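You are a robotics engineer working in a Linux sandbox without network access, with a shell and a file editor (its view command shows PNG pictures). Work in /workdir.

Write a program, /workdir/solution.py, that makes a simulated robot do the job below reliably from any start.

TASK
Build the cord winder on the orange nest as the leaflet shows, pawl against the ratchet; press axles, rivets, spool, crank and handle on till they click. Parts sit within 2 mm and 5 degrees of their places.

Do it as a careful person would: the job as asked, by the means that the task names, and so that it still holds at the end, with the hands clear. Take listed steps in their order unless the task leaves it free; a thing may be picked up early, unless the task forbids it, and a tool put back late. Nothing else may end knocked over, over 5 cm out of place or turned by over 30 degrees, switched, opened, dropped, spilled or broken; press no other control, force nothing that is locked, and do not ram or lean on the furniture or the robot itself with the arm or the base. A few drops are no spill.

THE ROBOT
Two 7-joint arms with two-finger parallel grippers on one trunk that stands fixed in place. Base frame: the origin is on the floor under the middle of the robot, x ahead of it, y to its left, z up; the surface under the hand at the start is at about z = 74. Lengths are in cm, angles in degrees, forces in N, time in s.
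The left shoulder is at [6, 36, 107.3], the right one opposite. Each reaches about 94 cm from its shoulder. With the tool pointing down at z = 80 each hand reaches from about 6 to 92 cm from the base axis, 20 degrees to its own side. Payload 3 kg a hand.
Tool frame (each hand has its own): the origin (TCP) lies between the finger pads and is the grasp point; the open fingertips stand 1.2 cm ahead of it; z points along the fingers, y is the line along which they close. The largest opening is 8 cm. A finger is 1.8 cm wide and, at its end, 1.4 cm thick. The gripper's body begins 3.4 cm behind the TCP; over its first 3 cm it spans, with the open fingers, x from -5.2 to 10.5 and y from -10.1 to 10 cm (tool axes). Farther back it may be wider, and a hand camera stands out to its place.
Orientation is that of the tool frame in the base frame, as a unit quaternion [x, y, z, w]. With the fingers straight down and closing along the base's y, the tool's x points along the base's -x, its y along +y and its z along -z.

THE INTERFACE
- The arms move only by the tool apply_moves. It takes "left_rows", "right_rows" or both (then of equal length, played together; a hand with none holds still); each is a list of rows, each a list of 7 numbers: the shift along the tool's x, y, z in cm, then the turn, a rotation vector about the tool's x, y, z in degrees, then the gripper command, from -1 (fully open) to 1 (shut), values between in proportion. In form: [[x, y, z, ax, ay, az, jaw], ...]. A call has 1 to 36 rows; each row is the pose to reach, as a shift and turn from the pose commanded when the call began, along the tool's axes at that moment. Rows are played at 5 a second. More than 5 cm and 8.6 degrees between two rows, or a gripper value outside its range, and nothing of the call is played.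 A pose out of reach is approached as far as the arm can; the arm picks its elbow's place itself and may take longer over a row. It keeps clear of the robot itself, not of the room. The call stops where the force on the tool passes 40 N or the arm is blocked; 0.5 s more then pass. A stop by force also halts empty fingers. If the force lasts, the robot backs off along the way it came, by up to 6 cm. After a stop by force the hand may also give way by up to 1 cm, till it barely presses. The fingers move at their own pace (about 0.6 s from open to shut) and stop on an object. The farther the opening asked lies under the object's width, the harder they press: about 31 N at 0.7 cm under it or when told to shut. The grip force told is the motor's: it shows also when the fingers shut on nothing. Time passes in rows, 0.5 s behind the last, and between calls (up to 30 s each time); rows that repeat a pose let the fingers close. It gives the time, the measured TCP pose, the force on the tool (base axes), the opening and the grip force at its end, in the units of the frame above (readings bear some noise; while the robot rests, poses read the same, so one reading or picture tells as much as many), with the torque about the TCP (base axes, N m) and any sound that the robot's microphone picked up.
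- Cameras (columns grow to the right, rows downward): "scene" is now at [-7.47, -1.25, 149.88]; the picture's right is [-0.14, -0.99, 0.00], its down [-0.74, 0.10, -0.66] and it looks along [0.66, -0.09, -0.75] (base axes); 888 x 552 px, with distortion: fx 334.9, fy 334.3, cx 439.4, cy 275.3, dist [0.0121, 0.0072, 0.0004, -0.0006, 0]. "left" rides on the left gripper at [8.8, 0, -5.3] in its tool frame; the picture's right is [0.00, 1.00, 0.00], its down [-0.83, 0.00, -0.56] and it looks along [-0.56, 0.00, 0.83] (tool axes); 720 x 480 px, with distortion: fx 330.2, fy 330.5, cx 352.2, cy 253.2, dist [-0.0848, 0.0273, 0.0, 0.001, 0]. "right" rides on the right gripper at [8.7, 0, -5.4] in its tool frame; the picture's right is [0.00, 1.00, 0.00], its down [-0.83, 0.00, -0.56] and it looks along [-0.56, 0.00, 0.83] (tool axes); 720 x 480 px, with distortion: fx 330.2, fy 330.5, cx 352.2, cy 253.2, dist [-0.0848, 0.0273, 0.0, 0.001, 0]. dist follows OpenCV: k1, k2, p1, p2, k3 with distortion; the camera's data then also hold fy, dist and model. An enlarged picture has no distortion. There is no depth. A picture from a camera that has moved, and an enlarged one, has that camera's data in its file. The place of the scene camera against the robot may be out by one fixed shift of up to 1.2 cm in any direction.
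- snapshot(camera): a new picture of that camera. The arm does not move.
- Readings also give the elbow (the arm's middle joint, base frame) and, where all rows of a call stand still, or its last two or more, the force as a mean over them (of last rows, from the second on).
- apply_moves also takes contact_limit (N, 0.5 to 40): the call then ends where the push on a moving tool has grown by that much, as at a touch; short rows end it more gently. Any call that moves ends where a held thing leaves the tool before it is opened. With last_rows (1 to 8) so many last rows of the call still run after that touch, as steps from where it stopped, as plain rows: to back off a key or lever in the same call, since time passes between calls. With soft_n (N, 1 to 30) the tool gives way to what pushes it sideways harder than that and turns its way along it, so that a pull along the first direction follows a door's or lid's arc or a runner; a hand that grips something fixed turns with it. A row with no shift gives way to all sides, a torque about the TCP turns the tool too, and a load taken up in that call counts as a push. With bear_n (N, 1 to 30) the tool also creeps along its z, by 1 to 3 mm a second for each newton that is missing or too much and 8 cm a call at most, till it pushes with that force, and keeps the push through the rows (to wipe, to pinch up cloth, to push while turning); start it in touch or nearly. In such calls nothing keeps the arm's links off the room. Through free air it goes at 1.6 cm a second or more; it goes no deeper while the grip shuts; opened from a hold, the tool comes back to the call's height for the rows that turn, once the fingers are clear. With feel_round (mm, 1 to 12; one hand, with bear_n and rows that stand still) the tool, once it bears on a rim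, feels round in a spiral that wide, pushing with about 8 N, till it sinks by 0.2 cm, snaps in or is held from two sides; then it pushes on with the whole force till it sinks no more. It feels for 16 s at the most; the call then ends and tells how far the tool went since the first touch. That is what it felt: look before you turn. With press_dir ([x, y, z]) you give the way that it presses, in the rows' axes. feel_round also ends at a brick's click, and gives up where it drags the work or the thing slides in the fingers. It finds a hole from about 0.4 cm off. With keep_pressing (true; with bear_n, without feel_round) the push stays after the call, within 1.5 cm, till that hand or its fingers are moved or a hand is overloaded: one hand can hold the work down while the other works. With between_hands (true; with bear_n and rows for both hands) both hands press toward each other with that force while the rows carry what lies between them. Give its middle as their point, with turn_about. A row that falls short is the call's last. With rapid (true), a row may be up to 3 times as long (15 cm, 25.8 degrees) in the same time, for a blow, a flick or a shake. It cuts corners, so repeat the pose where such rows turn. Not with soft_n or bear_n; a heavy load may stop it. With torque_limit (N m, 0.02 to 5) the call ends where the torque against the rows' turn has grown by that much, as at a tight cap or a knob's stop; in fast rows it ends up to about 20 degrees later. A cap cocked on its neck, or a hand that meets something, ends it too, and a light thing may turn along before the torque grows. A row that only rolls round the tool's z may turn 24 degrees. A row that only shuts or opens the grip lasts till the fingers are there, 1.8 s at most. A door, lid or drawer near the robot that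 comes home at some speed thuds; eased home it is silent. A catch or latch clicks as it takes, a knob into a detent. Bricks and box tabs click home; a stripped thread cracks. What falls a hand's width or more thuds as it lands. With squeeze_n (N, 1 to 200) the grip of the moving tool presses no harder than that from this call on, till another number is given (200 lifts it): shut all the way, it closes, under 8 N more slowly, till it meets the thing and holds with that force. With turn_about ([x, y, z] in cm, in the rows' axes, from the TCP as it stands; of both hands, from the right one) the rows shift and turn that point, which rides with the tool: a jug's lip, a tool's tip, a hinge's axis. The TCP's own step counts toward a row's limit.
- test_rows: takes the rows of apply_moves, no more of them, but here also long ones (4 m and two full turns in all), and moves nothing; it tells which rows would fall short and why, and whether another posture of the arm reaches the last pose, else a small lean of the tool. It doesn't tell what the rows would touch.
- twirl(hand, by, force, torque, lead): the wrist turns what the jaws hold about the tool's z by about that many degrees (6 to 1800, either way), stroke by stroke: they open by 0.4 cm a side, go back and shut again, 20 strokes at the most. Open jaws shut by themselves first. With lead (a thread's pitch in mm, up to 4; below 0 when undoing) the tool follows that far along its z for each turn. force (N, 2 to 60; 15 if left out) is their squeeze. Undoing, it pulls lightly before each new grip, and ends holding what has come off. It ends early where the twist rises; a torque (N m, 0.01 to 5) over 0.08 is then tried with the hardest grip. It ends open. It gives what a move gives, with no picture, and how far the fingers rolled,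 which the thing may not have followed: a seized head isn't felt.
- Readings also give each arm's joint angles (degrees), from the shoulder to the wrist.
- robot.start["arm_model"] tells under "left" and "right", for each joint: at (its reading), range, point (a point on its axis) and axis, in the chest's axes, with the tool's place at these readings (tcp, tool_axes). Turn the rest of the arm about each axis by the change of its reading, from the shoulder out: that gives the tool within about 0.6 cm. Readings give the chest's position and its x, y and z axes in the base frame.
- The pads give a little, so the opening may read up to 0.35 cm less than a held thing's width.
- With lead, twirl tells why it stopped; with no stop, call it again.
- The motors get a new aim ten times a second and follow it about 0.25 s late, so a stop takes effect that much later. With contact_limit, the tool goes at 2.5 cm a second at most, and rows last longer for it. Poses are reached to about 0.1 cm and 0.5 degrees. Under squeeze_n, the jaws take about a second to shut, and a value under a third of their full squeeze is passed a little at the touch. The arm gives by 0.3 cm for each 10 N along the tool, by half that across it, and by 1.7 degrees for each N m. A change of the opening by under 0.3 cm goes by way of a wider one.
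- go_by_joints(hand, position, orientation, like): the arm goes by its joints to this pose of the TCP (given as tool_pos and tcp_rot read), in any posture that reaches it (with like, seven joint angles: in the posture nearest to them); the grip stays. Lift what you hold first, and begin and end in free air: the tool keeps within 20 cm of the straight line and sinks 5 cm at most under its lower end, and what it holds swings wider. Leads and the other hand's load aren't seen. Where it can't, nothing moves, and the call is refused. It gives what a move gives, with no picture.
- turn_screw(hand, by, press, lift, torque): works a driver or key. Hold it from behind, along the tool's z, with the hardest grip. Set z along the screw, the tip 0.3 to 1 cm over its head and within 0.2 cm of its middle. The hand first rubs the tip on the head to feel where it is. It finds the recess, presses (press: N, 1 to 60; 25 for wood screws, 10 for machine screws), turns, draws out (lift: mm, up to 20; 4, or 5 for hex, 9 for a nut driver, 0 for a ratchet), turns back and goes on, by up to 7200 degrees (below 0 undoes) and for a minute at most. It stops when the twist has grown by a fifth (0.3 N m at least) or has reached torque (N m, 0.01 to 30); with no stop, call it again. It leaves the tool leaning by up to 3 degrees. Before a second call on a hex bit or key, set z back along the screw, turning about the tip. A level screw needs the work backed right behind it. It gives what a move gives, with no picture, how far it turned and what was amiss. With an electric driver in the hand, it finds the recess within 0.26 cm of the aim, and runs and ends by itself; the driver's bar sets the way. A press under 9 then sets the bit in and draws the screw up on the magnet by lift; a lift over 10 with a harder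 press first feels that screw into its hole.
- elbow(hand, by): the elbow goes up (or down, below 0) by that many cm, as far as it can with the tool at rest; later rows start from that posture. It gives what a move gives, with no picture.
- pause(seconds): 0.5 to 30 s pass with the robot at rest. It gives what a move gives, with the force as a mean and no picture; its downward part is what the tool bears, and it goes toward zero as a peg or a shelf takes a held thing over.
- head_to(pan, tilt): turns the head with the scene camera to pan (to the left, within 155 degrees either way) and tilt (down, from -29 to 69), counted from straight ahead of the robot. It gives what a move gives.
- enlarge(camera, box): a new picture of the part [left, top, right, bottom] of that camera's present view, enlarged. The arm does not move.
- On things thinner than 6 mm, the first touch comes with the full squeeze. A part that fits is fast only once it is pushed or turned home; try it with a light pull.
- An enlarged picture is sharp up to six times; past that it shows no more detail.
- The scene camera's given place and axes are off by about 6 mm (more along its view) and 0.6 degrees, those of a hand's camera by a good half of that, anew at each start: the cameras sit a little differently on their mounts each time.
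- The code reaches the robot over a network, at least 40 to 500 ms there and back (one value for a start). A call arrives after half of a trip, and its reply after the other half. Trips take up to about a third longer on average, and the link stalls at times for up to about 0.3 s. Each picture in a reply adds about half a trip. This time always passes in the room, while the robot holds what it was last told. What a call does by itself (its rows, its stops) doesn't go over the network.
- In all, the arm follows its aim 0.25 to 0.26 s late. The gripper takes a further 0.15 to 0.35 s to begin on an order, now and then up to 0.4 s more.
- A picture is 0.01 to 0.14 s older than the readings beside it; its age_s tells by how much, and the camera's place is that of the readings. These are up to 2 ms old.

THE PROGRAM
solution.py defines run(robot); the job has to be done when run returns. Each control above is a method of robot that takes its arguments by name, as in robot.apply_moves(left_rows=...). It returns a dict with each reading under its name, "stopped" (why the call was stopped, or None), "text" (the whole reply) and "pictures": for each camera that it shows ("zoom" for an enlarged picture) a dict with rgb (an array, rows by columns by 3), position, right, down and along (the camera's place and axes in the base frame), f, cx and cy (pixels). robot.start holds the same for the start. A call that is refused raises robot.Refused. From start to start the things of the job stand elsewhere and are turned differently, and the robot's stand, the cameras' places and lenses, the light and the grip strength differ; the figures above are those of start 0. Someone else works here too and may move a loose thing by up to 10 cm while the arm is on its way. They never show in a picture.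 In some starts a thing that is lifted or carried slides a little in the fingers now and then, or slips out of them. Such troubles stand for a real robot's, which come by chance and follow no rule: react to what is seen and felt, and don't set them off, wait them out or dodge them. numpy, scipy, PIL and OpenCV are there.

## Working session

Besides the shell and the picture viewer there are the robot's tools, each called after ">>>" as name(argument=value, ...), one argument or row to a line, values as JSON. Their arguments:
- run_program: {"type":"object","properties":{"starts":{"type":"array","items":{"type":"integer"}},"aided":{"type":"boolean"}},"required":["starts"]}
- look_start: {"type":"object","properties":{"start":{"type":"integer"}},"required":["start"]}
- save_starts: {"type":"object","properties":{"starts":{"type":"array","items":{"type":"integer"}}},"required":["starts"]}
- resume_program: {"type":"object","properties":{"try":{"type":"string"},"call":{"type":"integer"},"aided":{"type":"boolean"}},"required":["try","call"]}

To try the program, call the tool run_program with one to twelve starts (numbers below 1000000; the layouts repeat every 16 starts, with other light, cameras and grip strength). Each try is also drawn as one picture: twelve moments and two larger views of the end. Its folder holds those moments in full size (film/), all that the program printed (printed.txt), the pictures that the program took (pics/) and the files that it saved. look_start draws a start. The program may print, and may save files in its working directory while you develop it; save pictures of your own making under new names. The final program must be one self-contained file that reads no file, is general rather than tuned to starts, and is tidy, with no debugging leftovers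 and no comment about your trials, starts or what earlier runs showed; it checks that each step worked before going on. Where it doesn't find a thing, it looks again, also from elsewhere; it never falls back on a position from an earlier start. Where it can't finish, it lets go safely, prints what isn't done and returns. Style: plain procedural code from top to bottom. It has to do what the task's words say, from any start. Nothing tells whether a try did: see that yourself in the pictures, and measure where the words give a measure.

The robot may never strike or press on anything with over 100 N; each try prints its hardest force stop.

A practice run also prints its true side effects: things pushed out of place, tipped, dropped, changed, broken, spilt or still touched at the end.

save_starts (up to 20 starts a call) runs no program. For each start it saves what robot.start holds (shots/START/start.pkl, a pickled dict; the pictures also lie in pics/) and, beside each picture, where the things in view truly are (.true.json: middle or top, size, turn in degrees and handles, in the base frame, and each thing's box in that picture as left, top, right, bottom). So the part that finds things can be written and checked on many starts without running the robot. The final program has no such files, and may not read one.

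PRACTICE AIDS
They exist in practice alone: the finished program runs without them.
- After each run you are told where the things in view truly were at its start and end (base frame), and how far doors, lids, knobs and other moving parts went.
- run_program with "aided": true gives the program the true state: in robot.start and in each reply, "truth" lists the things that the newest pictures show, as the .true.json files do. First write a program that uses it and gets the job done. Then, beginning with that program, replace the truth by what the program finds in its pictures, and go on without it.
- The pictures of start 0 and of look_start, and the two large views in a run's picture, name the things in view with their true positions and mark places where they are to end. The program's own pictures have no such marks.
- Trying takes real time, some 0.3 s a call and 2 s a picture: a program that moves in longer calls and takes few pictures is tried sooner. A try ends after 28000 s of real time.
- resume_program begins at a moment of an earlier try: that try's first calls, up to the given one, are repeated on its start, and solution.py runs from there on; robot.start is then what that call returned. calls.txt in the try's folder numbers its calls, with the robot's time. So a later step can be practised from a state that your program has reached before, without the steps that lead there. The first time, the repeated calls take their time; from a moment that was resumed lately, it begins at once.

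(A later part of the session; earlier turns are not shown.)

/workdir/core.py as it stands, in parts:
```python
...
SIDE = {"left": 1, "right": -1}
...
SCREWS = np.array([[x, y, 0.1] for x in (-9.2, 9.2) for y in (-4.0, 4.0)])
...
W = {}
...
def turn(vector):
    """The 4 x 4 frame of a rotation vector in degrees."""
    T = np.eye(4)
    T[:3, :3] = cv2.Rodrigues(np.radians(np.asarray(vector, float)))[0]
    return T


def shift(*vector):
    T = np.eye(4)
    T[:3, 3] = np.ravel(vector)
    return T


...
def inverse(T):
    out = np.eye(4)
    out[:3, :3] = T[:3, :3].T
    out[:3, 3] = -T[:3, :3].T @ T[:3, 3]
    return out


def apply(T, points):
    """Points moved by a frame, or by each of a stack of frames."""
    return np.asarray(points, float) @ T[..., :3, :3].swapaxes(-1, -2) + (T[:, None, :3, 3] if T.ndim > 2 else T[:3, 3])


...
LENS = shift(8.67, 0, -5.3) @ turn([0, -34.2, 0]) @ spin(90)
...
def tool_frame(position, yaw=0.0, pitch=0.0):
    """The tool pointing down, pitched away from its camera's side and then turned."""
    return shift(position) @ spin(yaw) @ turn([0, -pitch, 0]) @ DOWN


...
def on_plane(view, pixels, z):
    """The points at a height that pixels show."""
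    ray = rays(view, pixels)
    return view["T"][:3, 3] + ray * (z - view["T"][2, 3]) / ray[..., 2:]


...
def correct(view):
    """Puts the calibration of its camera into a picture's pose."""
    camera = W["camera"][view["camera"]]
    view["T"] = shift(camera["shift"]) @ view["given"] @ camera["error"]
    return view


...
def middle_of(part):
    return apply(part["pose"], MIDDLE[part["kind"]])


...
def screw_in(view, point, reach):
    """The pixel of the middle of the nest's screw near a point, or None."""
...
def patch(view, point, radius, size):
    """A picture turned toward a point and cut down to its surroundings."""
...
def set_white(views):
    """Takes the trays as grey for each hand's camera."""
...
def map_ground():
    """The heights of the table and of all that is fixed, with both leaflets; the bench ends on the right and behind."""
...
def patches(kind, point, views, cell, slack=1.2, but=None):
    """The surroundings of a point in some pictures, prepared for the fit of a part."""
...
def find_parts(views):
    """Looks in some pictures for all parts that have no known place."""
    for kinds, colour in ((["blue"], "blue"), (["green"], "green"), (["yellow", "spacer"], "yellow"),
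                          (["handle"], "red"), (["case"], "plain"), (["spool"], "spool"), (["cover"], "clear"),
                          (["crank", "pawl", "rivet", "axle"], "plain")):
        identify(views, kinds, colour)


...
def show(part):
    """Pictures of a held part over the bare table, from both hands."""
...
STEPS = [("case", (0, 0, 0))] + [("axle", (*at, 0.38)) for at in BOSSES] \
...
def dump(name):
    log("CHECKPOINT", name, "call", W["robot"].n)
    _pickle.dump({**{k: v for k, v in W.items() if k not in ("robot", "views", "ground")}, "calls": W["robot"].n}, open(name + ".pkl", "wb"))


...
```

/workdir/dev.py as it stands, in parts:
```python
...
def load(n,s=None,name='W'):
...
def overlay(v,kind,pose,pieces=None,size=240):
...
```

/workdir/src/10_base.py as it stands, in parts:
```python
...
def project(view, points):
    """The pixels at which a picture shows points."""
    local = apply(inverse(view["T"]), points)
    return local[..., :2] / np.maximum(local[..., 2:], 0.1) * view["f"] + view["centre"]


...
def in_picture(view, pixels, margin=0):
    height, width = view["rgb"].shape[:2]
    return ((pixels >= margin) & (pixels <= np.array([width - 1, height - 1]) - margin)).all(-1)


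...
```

```bash
cd /workdir; mkdir -p /tmp/x && mv runs/037_start156 /tmp/x/ && timeout 200 python3 endchk.py 37; mv /tmp/x/037_start156 runs/; cat src/40_survey.py; cat > t7.py <<'EOF'
from dev import *
def loadv(f):
    z=json.load(open(f[:-4]+'.json')); g=shift(z['position']); g[:3,:3]=Rotation.from_matrix(np.c_[z['right'],z['down'],z['along']]).as_matrix()
    return dict(given=g,T=g,file=f,f=z['f'],centre=np.array([z['cx'],z['cy']]))
A=[loadv(f) for f in sorted(glob.glob('runs/037_start156/pics/*zoom.png'),key=lambda f:int(os.path.basename(f).split('_')[0]))]
P=np.array([67.3,16.5,75.7]); ims=[]
print(len(A))
for i,v in enumerate(A):
    if i>=60: print(i,os.path.basename(v['file'])[:-9],np.round(v['T'][:3,3]).astype(int).tolist(),int(v['f']),np.round(on_plane(v,np.array([360,240]),75)[:2]).astype(int).tolist(),end=' | ') if i<175 else None
EOF
timeout 60 python3 t7.py
```

```text
153 screws 7 case [-0.03 -0.  ] 0.3 rivet dz [-0.   -0.01  0.01 -0.01] spool [-0.    0.01 -0.02] handle r 2.93 dz -0.03 crank -0.3 deg (crisp 0.96)
154 screws 8 case [ 0.   -0.06] 0.2 rivet dz [-0.01 -0.   -0.01  0.  ] spool [ 0.02  0.   -0.02] handle r 2.89 dz -0.04 crank 0.6 deg (crisp 0.95)
157 screws 7 case [ 0.   -0.05] 0.2 rivet dz [-0.    0.04 -0.01 -0.01] spool [-0.03  0.03 -0.03] handle r 2.89 dz -0.03 crank -1.1 deg (crisp 0.97)
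158 screws 8 case [ 0.02 -0.02] -0.1 rivet dz [-0.01 -0.    0.   -0.01] spool [ 0.   -0.03 -0.01] handle r 2.93 dz -0.07 crank -2.3 deg (crisp 0.94)
159 screws 8 case [-0.02 -0.01] 0.2 rivet dz [-0.01  0.04 -0.01  0.  ] spool [-0.05 -0.04 -0.01] handle r 2.96 dz -0.07 crank 0.2 deg (crisp 0.96)


# ---------------------------------------------------------------- finding the parts

# The least and the most that the lump of a part can measure, in cubic cm.
VOLUME = {"case": (30, 400), "cover": (60, 900), "blue": (5, 80), "green": (4, 60), "yellow": (5, 60),
          "spacer": (0.09, 5), "spool": (10, 120), "handle": (1, 20), "crank": (1.5, 40), "pawl": (0.2, 9),
          "rivet": (0.09, 6), "axle": (0.09, 6)}

# The places for pictures of the whole bench: ahead of the nest and to the hand's side of it, the yaw and the pitch.
LOOKOUTS = [(-20, 32, 0, 0), (-20, 10, 0, 0), (0, 10, 0, 0), (0, 32, 0, 0),
            (12, 32, 180, -12), (12, 10, 180, -12), (-6, 10, 180, -12), (-6, 32, 180, -12)]


def lumps(views):
    """The points of each lump that all pictures agree to be like a part, largest first."""
    cell, heights = 0.2, np.arange(0.25, 9.5 if "change" in views[0] else 4.3, 0.4)
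    pros, cons = np.zeros((2, len(heights), 331, 501), np.float32)
    for view in views:
        if view["like"].max() > 0:
            for layer, height in enumerate(heights):
                frame = W["nest"] @ shift(0, -3, height - PLATE)
                corners = np.float32([[0, 0], [500, 0], [0, 330], [500, 330]])
                toward = apply(inverse(view["T"]) @ frame, np.c_[corners[:3] * cell - [50, 33], np.zeros(3)])
                camera = np.array([[view["f"], 0, view["centre"][0]], [0, view["f"], view["centre"][1]], [0, 0, 1]])
                warp = camera @ np.c_[(toward[1] - toward[0]) / 500, (toward[2] - toward[0]) / 330, toward[0]]
                like = view["like"] if height > PLATE else view["like"] * view["open"]
                seen = cv2.warpPerspective(like, warp, (501, 331), flags=cv2.INTER_LINEAR | cv2.WARP_INVERSE_MAP)
                pros[layer] += np.maximum(seen, 0)
                cons[layer] += np.maximum(-seen, 0)
    labels = ndimage.label((pros > 1.5) & (pros > min(4, len(views) / 2) * cons), np.ones((3, 3, 3)))[0]
    found = []
    for index, box in enumerate(ndimage.find_objects(labels)):
        layers, rows, columns = (np.argwhere(labels[box] == index + 1) + [axis.start for axis in box]).T
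        points = apply(W["nest"], np.c_[columns * cell - 50, rows * cell - 36, heights[layers] - PLATE])
        if len(points) >= 6:
            found.append(points)
    return sorted(found, key=len, reverse=True)


def best_views(views, point):
    """The four pictures that show a point best, from different sides."""
    chosen = []
    usable = [view for view in views if in_picture(view, project(view, point), 8)
              and sample(view["free"], project(view, point[None]))[0] > 0.5]

    def worth(view):
        ray = point - view["T"][:3, 3]
        apart = min([angle_between(ray, point - other["T"][:3, 3]) for other in chosen] + [45])
        return apart / 45 - np.linalg.norm(ray) / 40 - 0.5 * (angle_between(ray, -UP) < 15)

    while usable and len(chosen) < 4:
        chosen.append(usable.pop(int(np.argmax([worth(view) for view in usable]))))
    return chosen


def lacking(kind):
    return [part for part in W["parts"] if part["kind"] == kind and part["pose"] is None]


def halves(points):
    """The two ends of a lump that may be two parts in touch."""
    along = (points - points.mean(0))[:, :2]
    along = along @ np.linalg.eigh(along.T @ along)[1][:, 1]
    return [half for half in (points[along < 0], points[along > 0]) if len(half) > 10]


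def readings(points, kinds, views):
    """The best merit and middle of a lump, and its merit and pose as a part of each kind that it may be."""
    point, volume = points.mean(0), len(points) * 0.016
    own, offers = best_views(views, point), {}
    for kind in kinds:
        least, most = VOLUME[kind]
        if least < volume < most and len(own) > 1:
            point[2] = level_under(point) + MIDDLE[kind][2] if kind in ("case", "cover") else points[:, 2].mean()
            near = patches(kind, point, own, 0.05 + 0.005 * SIZE[kind])
            offers[kind] = likeliest(kind, search(kind, point, near), near)
    if not offers:
        return 0, point, offers
    kind = max(offers, key=lambda name: offers[name][0])
    return offers[kind][0], apply(offers[kind][1], MIDDLE[kind]), offers


def identify(views, kinds, colour):
    """Gives the lumps of one colour to those parts of some kinds that have no known place."""
    kinds = [kind for kind in kinds if lacking(kind)]
    if not kinds:
        return
    for view in views:
        likeness(view, colour)
    wanted = [part for kind in kinds for part in lacking(kind)]
    found = lumps(views)[:sum(COUNT[kind] for kind in kinds) + 7]
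    places = [readings(points, kinds, views) for points in found]
    if sum(place[0] > 0.8 for place in places) < len(wanted):
        places += [readings(half, kinds, views) for points, place in zip(found, places) if place[0] < 0.8
                   for half in halves(points)]
    places = sorted([place for place in places if place[0] > 0], key=lambda place: -place[0])
    places = [offers for k, (_, middle, offers) in enumerate(places)
              if all(np.linalg.norm(middle - other) > 1 for _, other, _ in places[:k])]
    gains = np.array([[max(offers.get(part["kind"], [0])[0] - 0.4, 0) for offers in places] for part in wanted])
    for row, column in zip(*linear_sum_assignment(gains, maximize=True)):
        if gains[row, column] > 0:
            wanted[row]["pose"] = places[column][wanted[row]["kind"]][1]
            wanted[row]["score"] = places[column][wanted[row]["kind"]][0]  #DBG


def survey():
    """Pictures of the whole bench, from other places each time."""
    views, askew = [], (1, 0, -1)[W["searches"] % 3]
    for hand in SIDE:
        park(OTHER[hand])
        for ahead, aside, yaw, pitch in LOOKOUTS:
            facing = max(12 * askew - yaw, -184) * SIDE[hand]
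            T = tool_frame(W["nest"][:3, 3] + [ahead - 3 * askew, aside * SIDE[hand], 22], facing, pitch)
            while reach_left(hand, T) < 2 and T[0, 3] > 40:
                T[0, 3] -= 1
            if reachable(hand, T):
                views.append(look(hand, T))
    return views


def find_parts(views):
    """Looks in some pictures for all parts that have no known place."""
    for kinds, colour in ((["blue"], "blue"), (["green"], "green"), (["yellow", "spacer"], "yellow"),
                          (["handle"], "red"), (["case"], "plain"), (["spool"], "spool"), (["cover"], "clear"),
                          (["crank", "pawl", "rivet", "axle"], "plain")):
        identify(views, kinds, colour)
240
60 248 [87, 17, 96] 538 [76, 14] | 61 253 [27, 10, 103] 308 [44, 14] | 62 256 [47, 10, 103] 308 [64, 14] | 63 259 [47, 32, 103] 308 [64, 36] | 64 263 [75, 35, 104] 308 [65, 32] | 65 266 [75, 13, 104] 308 [65, 10] | 66 269 [57, 13, 104] 308 [47, 10] | 67 272 [57, 35, 104] 308 [47, 32] | 68 276 [28, -7, 102] 308 [44, -10] | 69 280 [48, -7, 102] 308 [64, -10] | 70 283 [48, -29, 103] 308 [64, -32] | 71 286 [75, -32, 104] 308 [65, -30] | 72 289 [75, -10, 104] 308 [65, -8] | 73 292 [57, -10, 104] 308 [47, -9] | 74 296 [57, -32, 104] 308 [47, -31] | 75 302 [57, 1, 89] 538 [75, 11] | 76 305 [65, 28, 89] 539 [75, 11] | 77 308 [86, 14, 96] 538 [75, 11] | 78 311 [73, 24, 82] 347 [74, 16] | 79 334 [45, 19, 88] 308 [42, 12] | 80 335 [50, -13, 95] 651 [36, 19] | 81 365 [69, 4, 97] 493 [58, 1] | 82 368 [50, 17, 91] 494 [61, -2] | 83 371 [44, -7, 91] 494 [62, 3] | 84 374 [52, -4, 86] 1135 [65, 4] | 85 377 [57, 16, 86] 1135 [65, 3] | 86 381 [73, 6, 91] 1130 [64, 4] | 87 384 [56, 6, 86] 1060 [65, 4] | 88 404 [40, 18, 86] 646 [40, 3] | 89 405 [40, -14, 92] 1834 [40, 18] | 90 428 [69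, 4, 97] 493 [58, 1] | 91 431 [50, 17, 91] 494 [61, -2] | 92 434 [43, -7, 91] 494 [63, 4] | 93 440 [60, 12, 86] 1128 [68, -2] | 94 443 [55, -8, 86] 1129 [69, 0] | 95 447 [76, 1, 91] 1136 [67, -1] | 96 453 [65, 8, 85] 1039 [68, -2] | 97 472 [40, 18, 86] 620 [40, 3] | 98 473 [40, -14, 93] 1834 [40, 18] | 99 495 [69, 4, 97] 492 [58, 1] | 100 499 [50, 17, 91] 494 [61, -2] | 101 502 [44, -7, 91] 494 [62, 4] | 102 505 [37, -6, 86] 1130 [50, 2] | 103 508 [42, 14, 86] 1130 [50, 1] | 104 511 [58, 4, 91] 1130 [49, 1] | 105 514 [50, 10, 85] 1035 [50, 1] | 106 534 [40, 18, 86] 622 [40, 4] | 107 535 [40, -14, 92] 1842 [40, 18] | 108 561 [69, 4, 97] 494 [58, 1] | 109 564 [50, 17, 91] 495 [61, -2] | 110 567 [44, -7, 91] 493 [62, 3] | 111 570 [64, 18, 86] 1141 [77, 26] | 112 573 [69, 38, 86] 1129 [77, 25] | 113 576 [84, 28, 91] 1135 [76, 26] | 114 579 [72, 33, 86] 1075 [77, 25] | 115 600 [69, 4, 97] 492 [58, 1] | 116 603 [50, 17, 91] 494 [61, -2] | 117 606 [43, -7, 91] 494 [63, 4] | 118 611 [33, 35, 102] 308 [50, 32] | 119 614 [34, 13, 103] 308 [50, 10] | 120 617 [53, 13, 103] 308 [70, 10] | 121 621 [53, 35, 103] 308 [70, 32] | 122 624 [81, 33, 104] 308 [71, 33] | 123 627 [81, 11, 104] 308 [71, 11] | 124 630 [63, 11, 104] 308 [53, 11] | 125 633 [63, 33, 104] 308 [53, 33] | 126 637 [34, -32, 103] 308 [50, -28] | 127 640 [34, -10, 102] 308 [50, -6] | 128 643 [54, -10, 102] 308 [70, -6] | 129 646 [54, -32, 103] 308 [70, -28] | 130 649 [81, -30, 104] 308 [71, -31] | 131 652 [81, -8, 104] 308 [71, -9] | 132 656 [63, -8, 104] 308 [53, -9] | 133 659 [63, -30, 104] 308 [53, -31] | 134 662 [70, -22, 93] 1137 [61, -24] | 135 665 [50, -31, 87] 1128 [65, -22] | 136 668 [55, -11, 87] 1128 [64, -27] | 137 673 [69, 4, 97] 493 [58, 1] | 138 677 [50, 17, 91] 494 [61, -2] | 139 680 [44, -7, 91] 494 [63,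 4] | 140 685 [30, 33, 103] 308 [47, 34] | 141 688 [30, 11, 103] 308 [47, 12] | 142 691 [50, 11, 103] 308 [67, 12] | 143 694 [50, 33, 103] 308 [67, 34] | 144 697 [78, 34, 104] 308 [68, 33] | 145 700 [78, 12, 104] 308 [68, 11] | 146 703 [60, 12, 104] 308 [50, 11] | 147 706 [60, 33, 104] 308 [50, 33] | 148 710 [30, -30, 102] 308 [47, -30] | 149 714 [30, -9, 102] 308 [47, -8] | 150 717 [50, -9, 102] 308 [67, -8] | 151 720 [50, -30, 102] 308 [67, -30] | 152 723 [78, -31, 104] 308 [68, -31] | 153 726 [78, -9, 104] 308 [68, -9] | 154 729 [60, -9, 104] 308 [50, -9] | 155 732 [60, -31, 104] 308 [50, -31] | 156 737 [69, 4, 97] 495 [58, 1] | 157 741 [50, 17, 91] 493 [61, -2] | 158 744 [44, -7, 91] 494 [63, 4] | 159 749 [28, 10, 103] 308 [44, 14] | 160 752 [48, 10, 103] 308 [64, 14] | 161 755 [48, 32, 103] 308 [64, 36] | 162 758 [75, 35, 104] 308 [65, 32] | 163 761 [75, 13, 104] 308 [65, 10] | 164 764 [57, 13, 104] 308 [47, 10] | 165 767 [57, 35, 104] 308 [47, 32] | 166 771 [28, -7, 103] 308 [44, -10] | 167 774 [48, -7, 102] 308 [64, -10] | 168 777 [48, -29, 103] 308 [64, -32] | 169 781 [75, -32, 104] 308 [65, -31] | 170 784 [75, -10, 104] 308 [65, -9] | 171 787 [57, -10, 104] 308 [47, -9] | 172 790 [57, -32, 104] 308 [47, -31] | 173 793 [65, -38, 87] 1133 [61, -21] | 174 796 [48, -28, 87] 1134 [64, -24] | 
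```

```bash
cd /workdir && cat >> t7.py <<'EOF'
for i in list(range(118,126))+list(range(140,148))+list(range(159,167))+[0]*0:
    v=A[i]; v['rgb']=cv2.imread(v['file'])[...,::-1].copy()
    if in_picture(v,project(v,P),10):
        im=patch(v,P,4.5,260)['rgb'].copy(); cv2.putText(im,str(i),(4,16),0,0.6,(255,255,0),2); ims.append(im)
show(ims[:18],6,260,'a')
EOF
timeout 60 python3 t7.py >/dev/null; sed -n 128,175p src/37_inspect.py; grep -n "^TRAYS\|^PINS\|^MARKS\|^COLOUR\|^PLATE" -A3 src/15_shapes.py src/10_base.py src/33_room.py | cut -c1-190
```

```text
        hidden = paint(np.zeros(view["like"].shape, np.uint8), view, [rod(0.75, 1.3, 3.7)], pose, 1)
        shade = sample(view["smooth"], project(view, ring))[:, :2].sum(1)
        shade = shade - ndimage.uniform_filter1d(shade, 20, mode="wrap")
        shade = np.clip(shade, -2, 2) * (sample(hidden, project(view, ring)) == 0)
        wave += shade @ np.exp(14j * (angles - np.pi / 2))
    return pose @ spin(max(np.arange(8) * PITCH["yellow"],
                           key=lambda angle: np.real(wave * np.exp(-14j * np.radians(angle)))))


def fine_patches(part, point, views):
    return patches(part["kind"], point, views, 0.012 + 0.003 * SIZE[part["kind"]], 0.2, part)


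def measure(part, views, hanging):
    """The pose of a part near its last known place, or hanging on its shaft, and how well the worst picture agrees."""
    kind = part["kind"]
    rough = patches(kind, middle_of(part), views, 0.03 + 0.004 * SIZE[kind], but=part)
    poses = search(kind, middle_of(part), rough, 3, part["pose"])
    poses[0] = max([poses[0]] + [fit(kind, pose, rough, (0.3, 0.2, 0.2), LEVEL, True) for pose in hanging],
                   key=lambda pose: merit(kind, pose, rough))
    fine = fine_patches(part, apply(likeliest(kind, poses, rough)[1], MIDDLE[kind]), views)
    poses = [fit(kind, pose, fine, FINE, np.eye(6) if k else LEVEL, True) for k, pose in enumerate(poses)]
    pose = likeliest(kind, poses, fine)[1]
    resting = fit(kind, settled(kind, pose), fine, FINE, FLAT, True)
    drop = abs(apply(resting, SKIN[kind]) - apply(pose, SKIN[kind]))[:, 2].max()
    rests = drop < 0.25 and implausibility(kind, resting) < 0.1
    pose = right_way_round(kind, resting if rests else pose, fine)
    if kind in ROUND:
        pose = fit_teeth(kind, squared(pose), fine, FLAT if rests else np.eye(6))
    if kind == "yellow":
        pose = pinion_phase(pose, fine)
    part["fine"] = fine  #DBG
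    return pose, min([merit(kind, pose, [view]) for view in fine if abs(view["like"]).mean() > 0.2], default=0)
src/15_shapes.py:83:COLOUR = {"blue": "blue", "green": "green", "yellow": "yellow", "spacer": "yellow", "handle": "red", "spool": "spool",
src/15_shapes.py-84-          "case": "plain", "axle": "steel", "rivet": "plain", "pawl": "plain", "crank": "plain", "cover": "clear"}
src/15_shapes.py-85-MIDDLE = {kind: np.array(point, float) for kind, point in {
src/15_shapes.py-86-    "case": (0, 0, 0.7), "cover": (0, 0, 1.35), "axle": (0, 0, 1.55), "rivet": (0, 0, 1.3), "blue": (0, 0, 0.9),
--
src/15_shapes.py:100:TRAYS = [block(xs, (-6, 11), (-PLATE, 0)) for xs in ((-31.5, -13.5), (13.5, 31.5))]
src/15_shapes.py-101-OTHER_KIT = [block((-70, -35.9), (-7, 12.9), (-PLATE, 0.55)), block((-70, -37.6), (-5, 12), (0, 3.3)),
src/15_shapes.py-102-             block((-70, -52), (12, 20), (-PLATE, 2.6)), block((-70, -53), (-1, 3), (0, 7.5))]
src/15_shapes.py:103:PINS = [lathe((0.4, 0), (0.4, 0.35), (0.1, 0.85), at=at, sides=12)
src/15_shapes.py-104-        for at in ((-8, 3), (-8, -3), (6, 3.35), (6, -3.35), (8.45, 0))] \
src/15_shapes.py-105-    + [rod(0.26, 0, 0.42, (-28.8 + 4.2 * k, 2.5), 12) for k in range(4)] \
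src/15_shapes.py-106-    + [rod(0.26, 0, 0.8, at, 12) for at in ((16.8, 6.6), (18.1, -2), (26.6, -2))] \
--
src/15_shapes.py:108:MARKS = [rod(0.33, 0, 0.08, at[:2], 12) for at in SCREWS] \
src/15_shapes.py-109-    + [rod(0.33, 0, 0.08, (side * x, y), 12) for side in (-1, 1) for x in (14.3, 30.7) for y in (-5.2, 10.2)] \
src/15_shapes.py-110-    + [rod(0.36, 0, 0, (-28.8 + 4.2 * k, y), 12) for k in range(4) for y in (-3, 8)]
src/15_shapes.py-111-LEAFLET_LEAN = 27
--
src/10_base.py:19:PLATE = 1.2
src/10_base.py-20-TIP = 1.2
src/10_base.py-21-SCREWS = np.array([[x, y, 0.1] for x in (-9.2, 9.2) for y in (-4.0, 4.0)])
src/10_base.py-22-
```

View /workdir/pics/a.png

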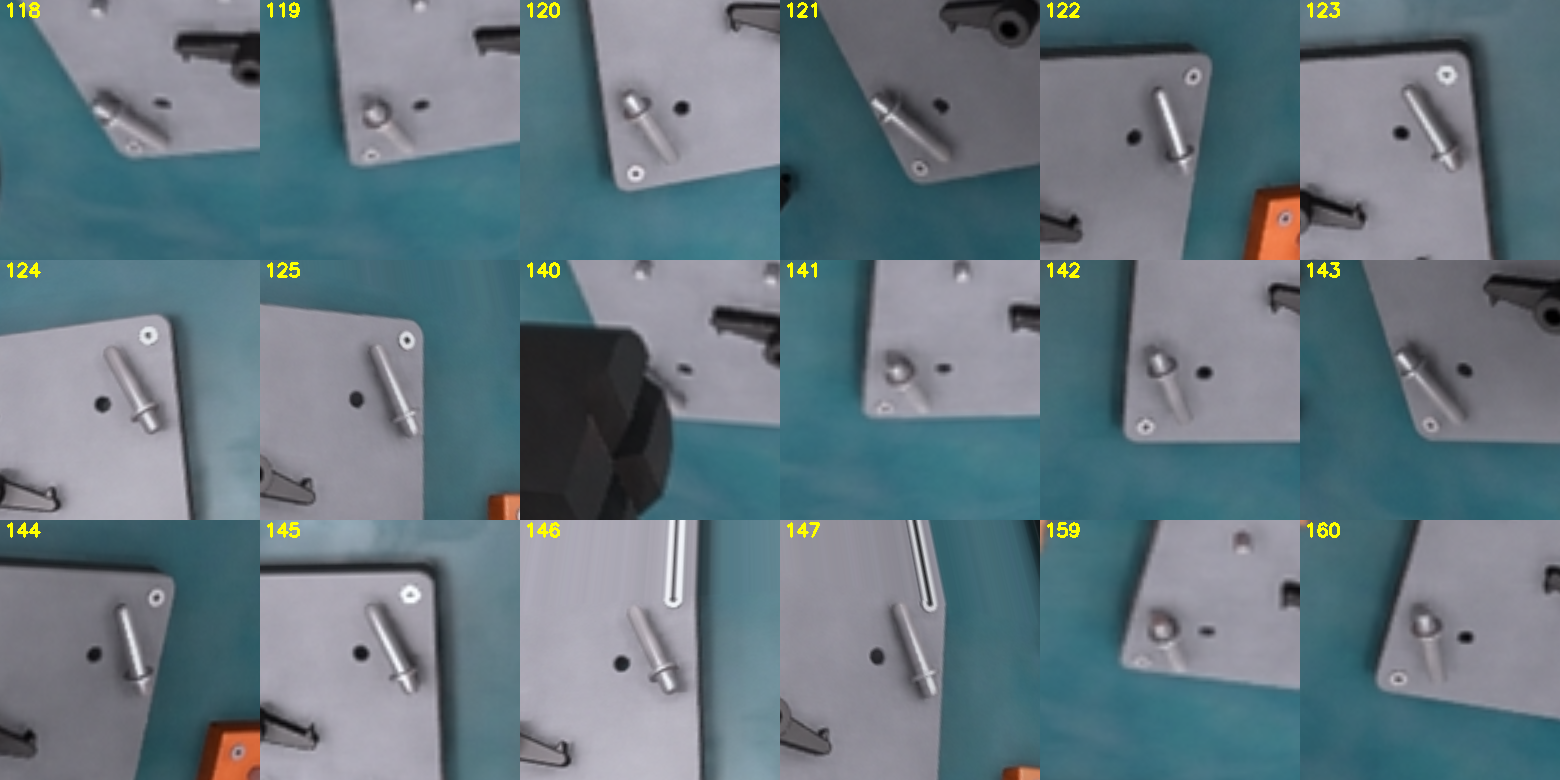

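```bash
cd /workdir && cat > t8.py <<'EOF'
from dev import *
core.log=lambda *a:None
def loadv(f):
    z=json.load(open(f[:-4]+'.json')); g=shift(z['position']); g[:3,:3]=Rotation.from_matrix(np.c_[z['right'],z['down'],z['along']]).as_matrix()
    return dict(given=g,T=g,file=f,f=z['f'],centre=np.array([z['cx'],z['cy']]),rgb=cv2.imread(f)[...,::-1].copy())
F=sorted(glob.glob('runs/037_start156/pics/*zoom.png'),key=lambda f:int(os.path.basename(f).split('_')[0]))
W.clear(); W.update(pickle.load(open('pics/W12.pkl','rb')))
nest=W['nest']
def surveyviews(i0):
    V=[loadv(f) for f in F[i0[0]:i0[1]]]
    for v in V:
        T=v['given']@inverse(LENS); v['camera']='left' if T[1,3]>nest[1,3] else 'right'
        v['hands']=[(T,8.0),(tool_frame([44,-38*SIDE[v['camera']],104]),8.0)]
    return V
S=[surveyviews(r) for r in ((118,134),(140,156),(159,173))]
ALL=sum(S,[])
marks=apply(nest,np.vstack([SCREWS,[[s*x,y,0.1] for s in (-1,1) for x in (14.3,30.7) for y in (-5.2,10.2)]]))
for hand in SIDE:
    own=[v for v in ALL if v['camera']==hand]
    def take(x):
        W['camera'][hand].update(shift=x[:3],error=shift(x[3:6])@turn(x[6:]))
        for v in own: correct(v)
    x=np.zeros(9)
    for reach in (1.2,0.5,0.3):
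        take(x); sg=[(v,m,screw_in(v,m,reach)) for v in own for m in marks]; sg=[s for s in sg if s[2] is not None]
        def res(x):
            take(x); return np.r_[np.ravel([(project(v,m)-p)*30/v['f'] for v,m,p in sg])/0.02,x/0.5]
        x=least_squares(res,x,loss='soft_l1',f_scale=2).x
    print(hand,len(sg),np.sqrt(np.mean(res(x)[:-9]**2))*0.2,x.round(2))
for p in W['parts']: p['pose']=None; p.pop('fine',None); p.update(doubts=0,balks=0)
W['case']=nest
def seat(kind,at):
    p=next(p for p in W['parts'] if p['kind']==kind and 'seat' not in p); p['seat']=shift(at); p['pose']=nest@shift(at)
for st in STEPS[:4]: seat(*st)
set_white(S[0])
pickle.dump(({k:v for k,v in W.items() if k!='ground'},S),open('/tmp/s156.pkl','wb'))
EOF
timeout 200 python3 t8.py
cat > t9.py <<'EOF'
from dev import *
import sys
core.log=lambda *a:None
w,S=pickle.load(open('/tmp/s156.pkl','rb')); P=np.array([67.3,16.5,75.7]); ims=[]
for k,V in enumerate(S):
    W.clear(); W.update(pickle.loads(pickle.dumps(w))); map_ground(); W['searches']=int(sys.argv[1]); t=time.time()
    find_parts(V)
    print(k,'%.0fs'%(time.time()-t),' '.join('%s %s'%(p['kind'][:3],'MISSING' if p['pose'] is None else '%.0f,%.0f/%.2f'%(*middle_of(p)[:2],p['score'])) for p in W['parts'] if 'seat' not in p),flush=True)
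    if k==0:
        a=[p for p in W['parts'] if p['kind']=='axle'][-1]
        for v in [v for v in V if in_picture(v,project(v,P),10)][:8]:
            q=patches('axle',P,[v],0.03,but=a)[0]; ims+=overlay(q,'axle',a['pose'] if a['pose'] is not None and np.linalg.norm(middle_of(a)-P)<2 else None,size=190)
show(ims,8,190,'a')
EOF
timeout 250 python3 t9.py 0
```

```text
left 101 0.4505825301571026 [-0.01  0.02 -0.27  0.04 -0.02 -0.17 -0.29 -0.16 -0.26]
right 109 0.4560471118035869 [ 0.02  0.05 -0.07 -0.02 -0.35 -0.06  0.12  0.48 -0.2 ]
0 16s spo 67,-31/0.94 blu 77,-26/0.97 gre 42,-1/0.90 yel 52,-14/0.93 han 49,11/0.98 spa 54,14/0.93 spa 41,31/0.93 cov 76,-7/0.91 cra 60,-23/0.78 paw 64,21/0.93 riv 69,9/0.94 riv 41,18/0.93 riv 40,24/0.93 riv 85,26/0.92 axl 62,-24/0.53
1 14s spo 67,-31/0.94 blu 77,-26/0.97 gre 42,-1/0.91 yel 52,-14/0.93 han 49,11/0.98 spa 54,14/0.94 spa 41,31/0.93 cov 76,-7/0.89 cra 60,-23/0.80 paw 64,21/0.91 riv 41,18/0.92 riv 85,26/0.92 riv 69,9/0.92 riv 40,24/0.91 axl MISSING
2 17s spo 67,-31/0.94 blu 77,-26/0.96 gre 42,-1/0.91 yel 52,-14/0.93 han 49,11/0.98 spa 54,14/0.94 spa 41,31/0.92 cov 76,-6/0.88 cra 60,-23/0.78 paw 64,21/0.93 riv 69,9/0.93 riv 41,18/0.92 riv 85,26/0.91 riv 40,23/0.90 axl 62,-24/0.56
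```

View /workdir/pics/a.png

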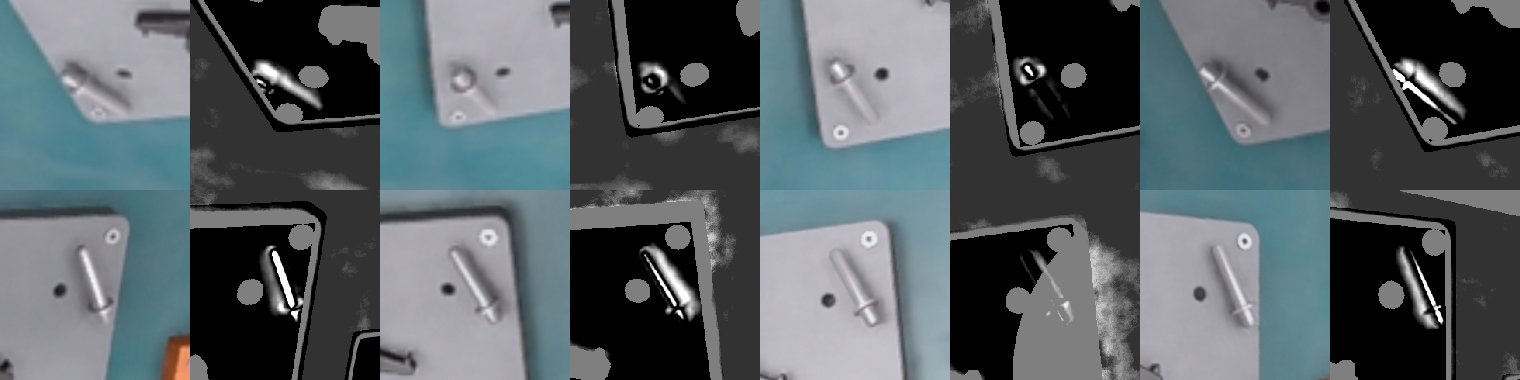

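```bash
cd /workdir && cmp solution.py final_v3.py && echo same && cat src/30_see.py && cat t9.py
```

```text
same


# ---------------------------------------------------------------- telling parts from the bench

UNKNOWN, TABLE, TRAY, TRAY_SIDE, ORANGE, BUILT = range(6)


def ramp(value, middle, width):
    return np.clip((value - middle) / width, -1, 1)


def paint(image, view, pieces, frame, value, grow=0):
    """Fills the outlines of convex pieces in an image."""
    into_camera = inverse(view["T"]) @ frame
    for piece in pieces:
        local = apply(into_camera, piece)
        if local[:, 2].max() > 0.5:
            pixels = local[:, :2] / np.maximum(local[:, 2:], 0.5) * view["f"] + view["centre"]
            hull = cv2.convexHull(np.round(np.clip(pixels, -3e4, 3e4) * 16).astype(np.int32))
            cv2.fillConvexPoly(image, hull, value, shift=4)
            if grow:
                cv2.polylines(image, [hull], True, value, 2 * grow + 1, shift=4)
    return image


def patch(view, point, radius, size):
    """A picture turned toward a point and cut down to its surroundings."""
    T = view["T"].copy()
    T[:3, :3] = swing(T[:3, 2], point - T[:3, 3])[:3, :3] @ T[:3, :3]
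    cell = 2 * radius / size
    out = dict(view, T=T, f=np.linalg.norm(point - T[:3, 3]) / cell, centre=np.full(2, (size - 1) / 2), cell=cell)
    pixels = project(view, T[:3, 3] + rays(out, np.stack(np.meshgrid(np.arange(size), np.arange(size)), -1)))
    scale = out["f"] / view["f"]
    rgb = view["rgb"] if scale > 0.6 else cv2.GaussianBlur(view["rgb"], (0, 0), 0.4 / scale)
    out.update(rgb=sample(rgb, pixels), seen=in_picture(view, pixels), grain=max(1.0, scale))
    if "change" in view:
        out["change"] = sample(view["change"], pixels)
    return out


def backdrop(view, colour=None, but=None):
    """What each pixel would show without the parts sought, which are hidden, and which show parts of a colour."""
    nest, shape = W["nest"], view["rgb"].shape[:2]
    grow = int(round(view.get("grain", 1) + 0.03 / view.get("cell", 0.1)))
    labels = np.zeros(shape, np.uint8)
    front = -27
    paint(labels, view, [block((x, x + 10.6), (y, y + (34 - front) / 6), [-PLATE])
                         for x in np.arange(-53, 50, 10.5) for y in np.linspace(front, 34, 7)[:-1]], nest, TABLE)
    paint(labels, view, W.get("leaflet", []) + [block((-70, -44), (22, 40), (-PLATE, 0))], nest, UNKNOWN, grow)
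    plates = [(NEST, ORANGE, ORANGE)] + [(tray, TRAY_SIDE, TRAY) for tray in TRAYS]
    for plate, side, top in sorted(plates, key=lambda p: -np.linalg.norm(apply(nest, p[0].mean(0)) - view["T"][:3, 3])):
        paint(labels, view, [plate], nest, TRAY_SIDE if top == TRAY else UNKNOWN, grow)
        inset = plate - np.sign(plate - plate.mean(0)) * np.array([1, 1, 0]) * (0.12 + grow * view.get("cell", 0.1))
        paint(labels, view, [inset[inset[:, 2] == 0] if top == TRAY else inset], nest, top)
    paint(labels, view, PINS + MARKS, nest, UNKNOWN, grow)
    hidden = np.uint8(~view["seen"]) if "seen" in view else np.zeros(shape, np.uint8)
    paint(hidden, view, OTHER_KIT + W.get("leaflet", []), nest, 1, grow)
    for (frame, opening), body in zip(view["hands"], ([], BODY)):
        paint(hidden, view, fingers(FINGER[0], opening), frame, 1, grow - 1)
        roots = [side for piece in FINGER[1:] for side in fingers(piece, opening)]
        paint(hidden, view, roots + body, frame, 1, grow + 2)
    alike = np.zeros(shape, np.uint8)
    for part in sorted(W["parts"], key=lambda part: "seat" in part):
        if part is not but and part["pose"] is not None:
            pieces = TOOTHED.get(part["kind"], SHAPE[part["kind"]])
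            paint(labels, view, pieces, part["pose"], BUILT if "seat" in part else UNKNOWN, grow + 1)
            if COLOUR[part["kind"]] == colour:
                paint(alike, view, pieces, part["pose"], 1, grow + 1)
    return labels, hidden > 0, alike > 0


def local_mean(values, weights, view, radius):
    """The weighted mean of the values within about that many cm of each pixel."""
    step = max(1, int(radius / view.get("cell", 0.1) / 4))
    small = [cv2.resize(np.float32(a), None, fx=1 / step, fy=1 / step, interpolation=cv2.INTER_AREA)
             for a in (values * weights, weights)]
    top, bottom = (cv2.GaussianBlur(a, (0, 0), 4) + 0.01 * a.mean() for a in small)
    return cv2.resize(top / (bottom + 1e-9), values.shape[::-1])


def likeness(view, colour, but=None):
    """Adds to a picture how much each pixel speaks for a part of a colour (1) or against it (-1)."""
    labels, hidden, alike = backdrop(view, colour, but)
    white = np.float32(W["camera"][view["camera"]]["white"])
    red, green, blue = cv2.split(cv2.GaussianBlur(view["rgb"], (0, 0), 0.6) * white)
    bright = np.maximum(np.maximum(red, green), blue)
    norm = bright + 10
    teal, warm, lemon = ((green + blue) / 2 - red) / norm, (red - green) / norm, (green - blue) / norm
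    maps = {"blue": np.minimum(ramp(0.45 * np.minimum(warm, 0) - lemon, 0.13, 0.05), ramp(bright, 35, 15)),
            "green": np.minimum(ramp(lemon, 0.12, 0.06), ramp(-warm, 0.14, 0.06)),
            "yellow": np.minimum(ramp(lemon - 0.45 * np.maximum(warm, 0), 0.16, 0.08), ramp(warm, -0.1, 0.05)),
            "red": np.minimum(ramp(warm, 0.27, 0.1), ramp(0.2 * warm - lemon, 0.0, 0.04))}
    coloured = np.max(list(maps.values()), 0)
    bare = (labels == TABLE) & ~hidden & (coloured < 0) & (teal > 0.06)
    usual = local_mean(teal, bare, view, 2.5)
    usual = local_mean(teal, bare & (teal > 0.8 * usual), view, 2.0) + 1e-3
    grey = (labels == TRAY) & ~hidden & (coloured < 0)
    shade = local_mean(bright, grey, view, 2.5)
    shade = bright / (local_mean(bright, grey & (abs(bright - shade) < 0.25 * shade), view, 2.0) + 1)
    dark = ramp(-bright / (local_mean(bright, bare, view, 2.0) + 1), -0.4, 0.12)
    plain = np.select([labels == TABLE, labels == TRAY, labels == ORANGE],
                      [np.maximum(ramp(-teal / usual, -0.55, 0.25), dark),
                       np.maximum(ramp(-shade, -0.67, 0.2), ramp(shade, 1.3, 0.1)),
                       ramp(-warm, -0.16, 0.08)], np.minimum(ramp(-np.maximum(teal, warm), -0.2, 0.1), 0))
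    ray = rays(view, np.stack(np.meshgrid(*map(np.arange, labels.shape[::-1])), -1))
    slant = np.hypot(ray[..., 0], ray[..., 1]) / abs(ray[..., 2])
    maps["plain"] = np.where((coloured > 0) | ((labels == TRAY) & (slant < 0.25) & (plain < 0)), 0, plain)
    maps["steel"] = np.where(bare, np.maximum(maps["plain"], 0.6 * ramp(-teal / usual, -0.8, 0.12)), maps["plain"])
    maps["spool"] = np.maximum(maps["red"],
                               np.where(labels == TRAY, np.maximum(ramp(shade, 1.15, 0.2), -0.2), maps["plain"]))
    maps["yellow"] = np.where(labels == ORANGE, np.maximum(maps["yellow"], ramp(lemon, 0.26, 0.08) * 0.5),
                              maps["yellow"])
    wide = local_mean(teal, bare & (teal > 0.95 * local_mean(teal, bare, view, 6)), view, 5) + 1e-3
    maps["clear"] = np.where((labels == TABLE) & (coloured < 0) & (slant > 0.4), ramp(-teal / wide, -0.76, 0.15), 0)
    like, change = maps[colour], view.get("change", 0) * (labels == BUILT)
    if colour in ("blue", "green", "yellow", "red"):
        like = np.where(alike, np.minimum(like, change), like)
    elif "change" in view:
        like = np.where(labels == BUILT, change, like)
    view.update(like=np.float32(like * ~hidden), free=np.float32(~hidden),
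                open=~hidden & (labels != TRAY) & (labels != ORANGE))


def mark_change(view, before):
    """Adds to a picture how much each pixel differs from an earlier picture taken at the same place."""
    height, width = view["rgb"].shape[:2]
    pixels = np.stack(np.meshgrid(np.arange(width), np.arange(height)), -1)
    earlier = sample(before["rgb"], project(before, on_plane(view, pixels, W["nest"][2, 3] + 2)))
    now, then = (np.log(cv2.GaussianBlur(np.float32(rgb), (0, 0), 0.8) + 20) for rgb in (view["rgb"], earlier))
    then += np.median((now - then)[::4, ::4], (0, 1))
    near = np.ones((5, 5), np.uint8)
    gaps = now - np.clip(now, cv2.erode(then, near), cv2.dilate(then, near))
    view["change"] = np.float32(ramp(abs(gaps).max(-1), 0.22, 0.12))


def set_white(views):
    """Takes the trays as grey for each hand's camera."""
    for hand in SIDE:
        greys = np.vstack([view["rgb"][(backdrop(view)[0] == TRAY) & (view["rgb"].max(-1) < 250)][::20]
                           for view in views if view["camera"] == hand])
        grey = np.median(greys / (greys.mean(1, keepdims=True) + 1), 0)
        W["camera"][hand]["white"] = grey.mean() / grey


def find_leaflet(views):
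    """The leaflet as a sloping board, in the frame of the nest."""
    frame, votes, counts = W["nest"] @ shift(0, 25, -PLATE), 0, 0
    for view in views:
        rgb, seen, points = top_view(view, frame, (36, 8), 0.2)
        red, green, blue = cv2.split(rgb * np.float32(W["camera"][view["camera"]]["white"]))
        seen &= project(view, apply(frame, points))[..., 1] < 330
        votes, counts = votes + seen * ((green + blue) / 2 - red < 0.1 * (blue + 10)), counts + seen
    evidence = np.where(counts > 0, np.where(votes > 0.9 * counts, 1.0, -1.0), 0)
    x, y = points[0, :, 0], points[:, 0, 1]
    best = (-1e9,)
    for slope in np.arange(-0.2, 0.201, 0.01):
        for foot in np.arange(-5, 4, 0.1):
            behind = y[:, None] - foot - slope * x
            paper, table = (behind > 0) & (behind < 2), (behind < 0) & (behind > -1)
            sums = np.convolve((evidence * paper - evidence * table).sum(0), np.ones(210), "valid")
            best = max(best, (sums.max(), slope, foot, x[sums.argmax()] + 21))
    _, slope, foot, middle = best
    board = shift(middle, 25 + foot + slope * middle, -PLATE) @ spin(np.degrees(np.arctan(slope)))
    leaning = board @ turn([-LEAFLET_LEAN, 0, 0])
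    W["board"] = W["nest"] @ leaning
    W["leaflet"] = [apply(leaning, block((x, x + 11), (-0.2, 1), (0, 9))) for x in (-22, -11, 0, 11)] \
        + [apply(board, block((x, x + 11), (-0.6, 12), [0])) for x in (-22, -11, 0, 11)]
from dev import *
import sys
core.log=lambda *a:None
w,S=pickle.load(open('/tmp/s156.pkl','rb')); P=np.array([67.3,16.5,75.7]); ims=[]
for k,V in enumerate(S):
    W.clear(); W.update(pickle.loads(pickle.dumps(w))); map_ground(); W['searches']=int(sys.argv[1]); t=time.time()
    find_parts(V)
    print(k,'%.0fs'%(time.time()-t),' '.join('%s %s'%(p['kind'][:3],'MISSING' if p['pose'] is None else '%.0f,%.0f/%.2f'%(*middle_of(p)[:2],p['score'])) for p in W['parts'] if 'seat' not in p),flush=True)
    if k==0:
        a=[p for p in W['parts'] if p['kind']=='axle'][-1]
        for v in [v for v in V if in_picture(v,project(v,P),10)][:8]:
            q=patches('axle',P,[v],0.03,but=a)[0]; ims+=overlay(q,'axle',a['pose'] if a['pose'] is not None and np.linalg.norm(middle_of(a)-P)<2 else None,size=190)
show(ims,8,190,'a')
```

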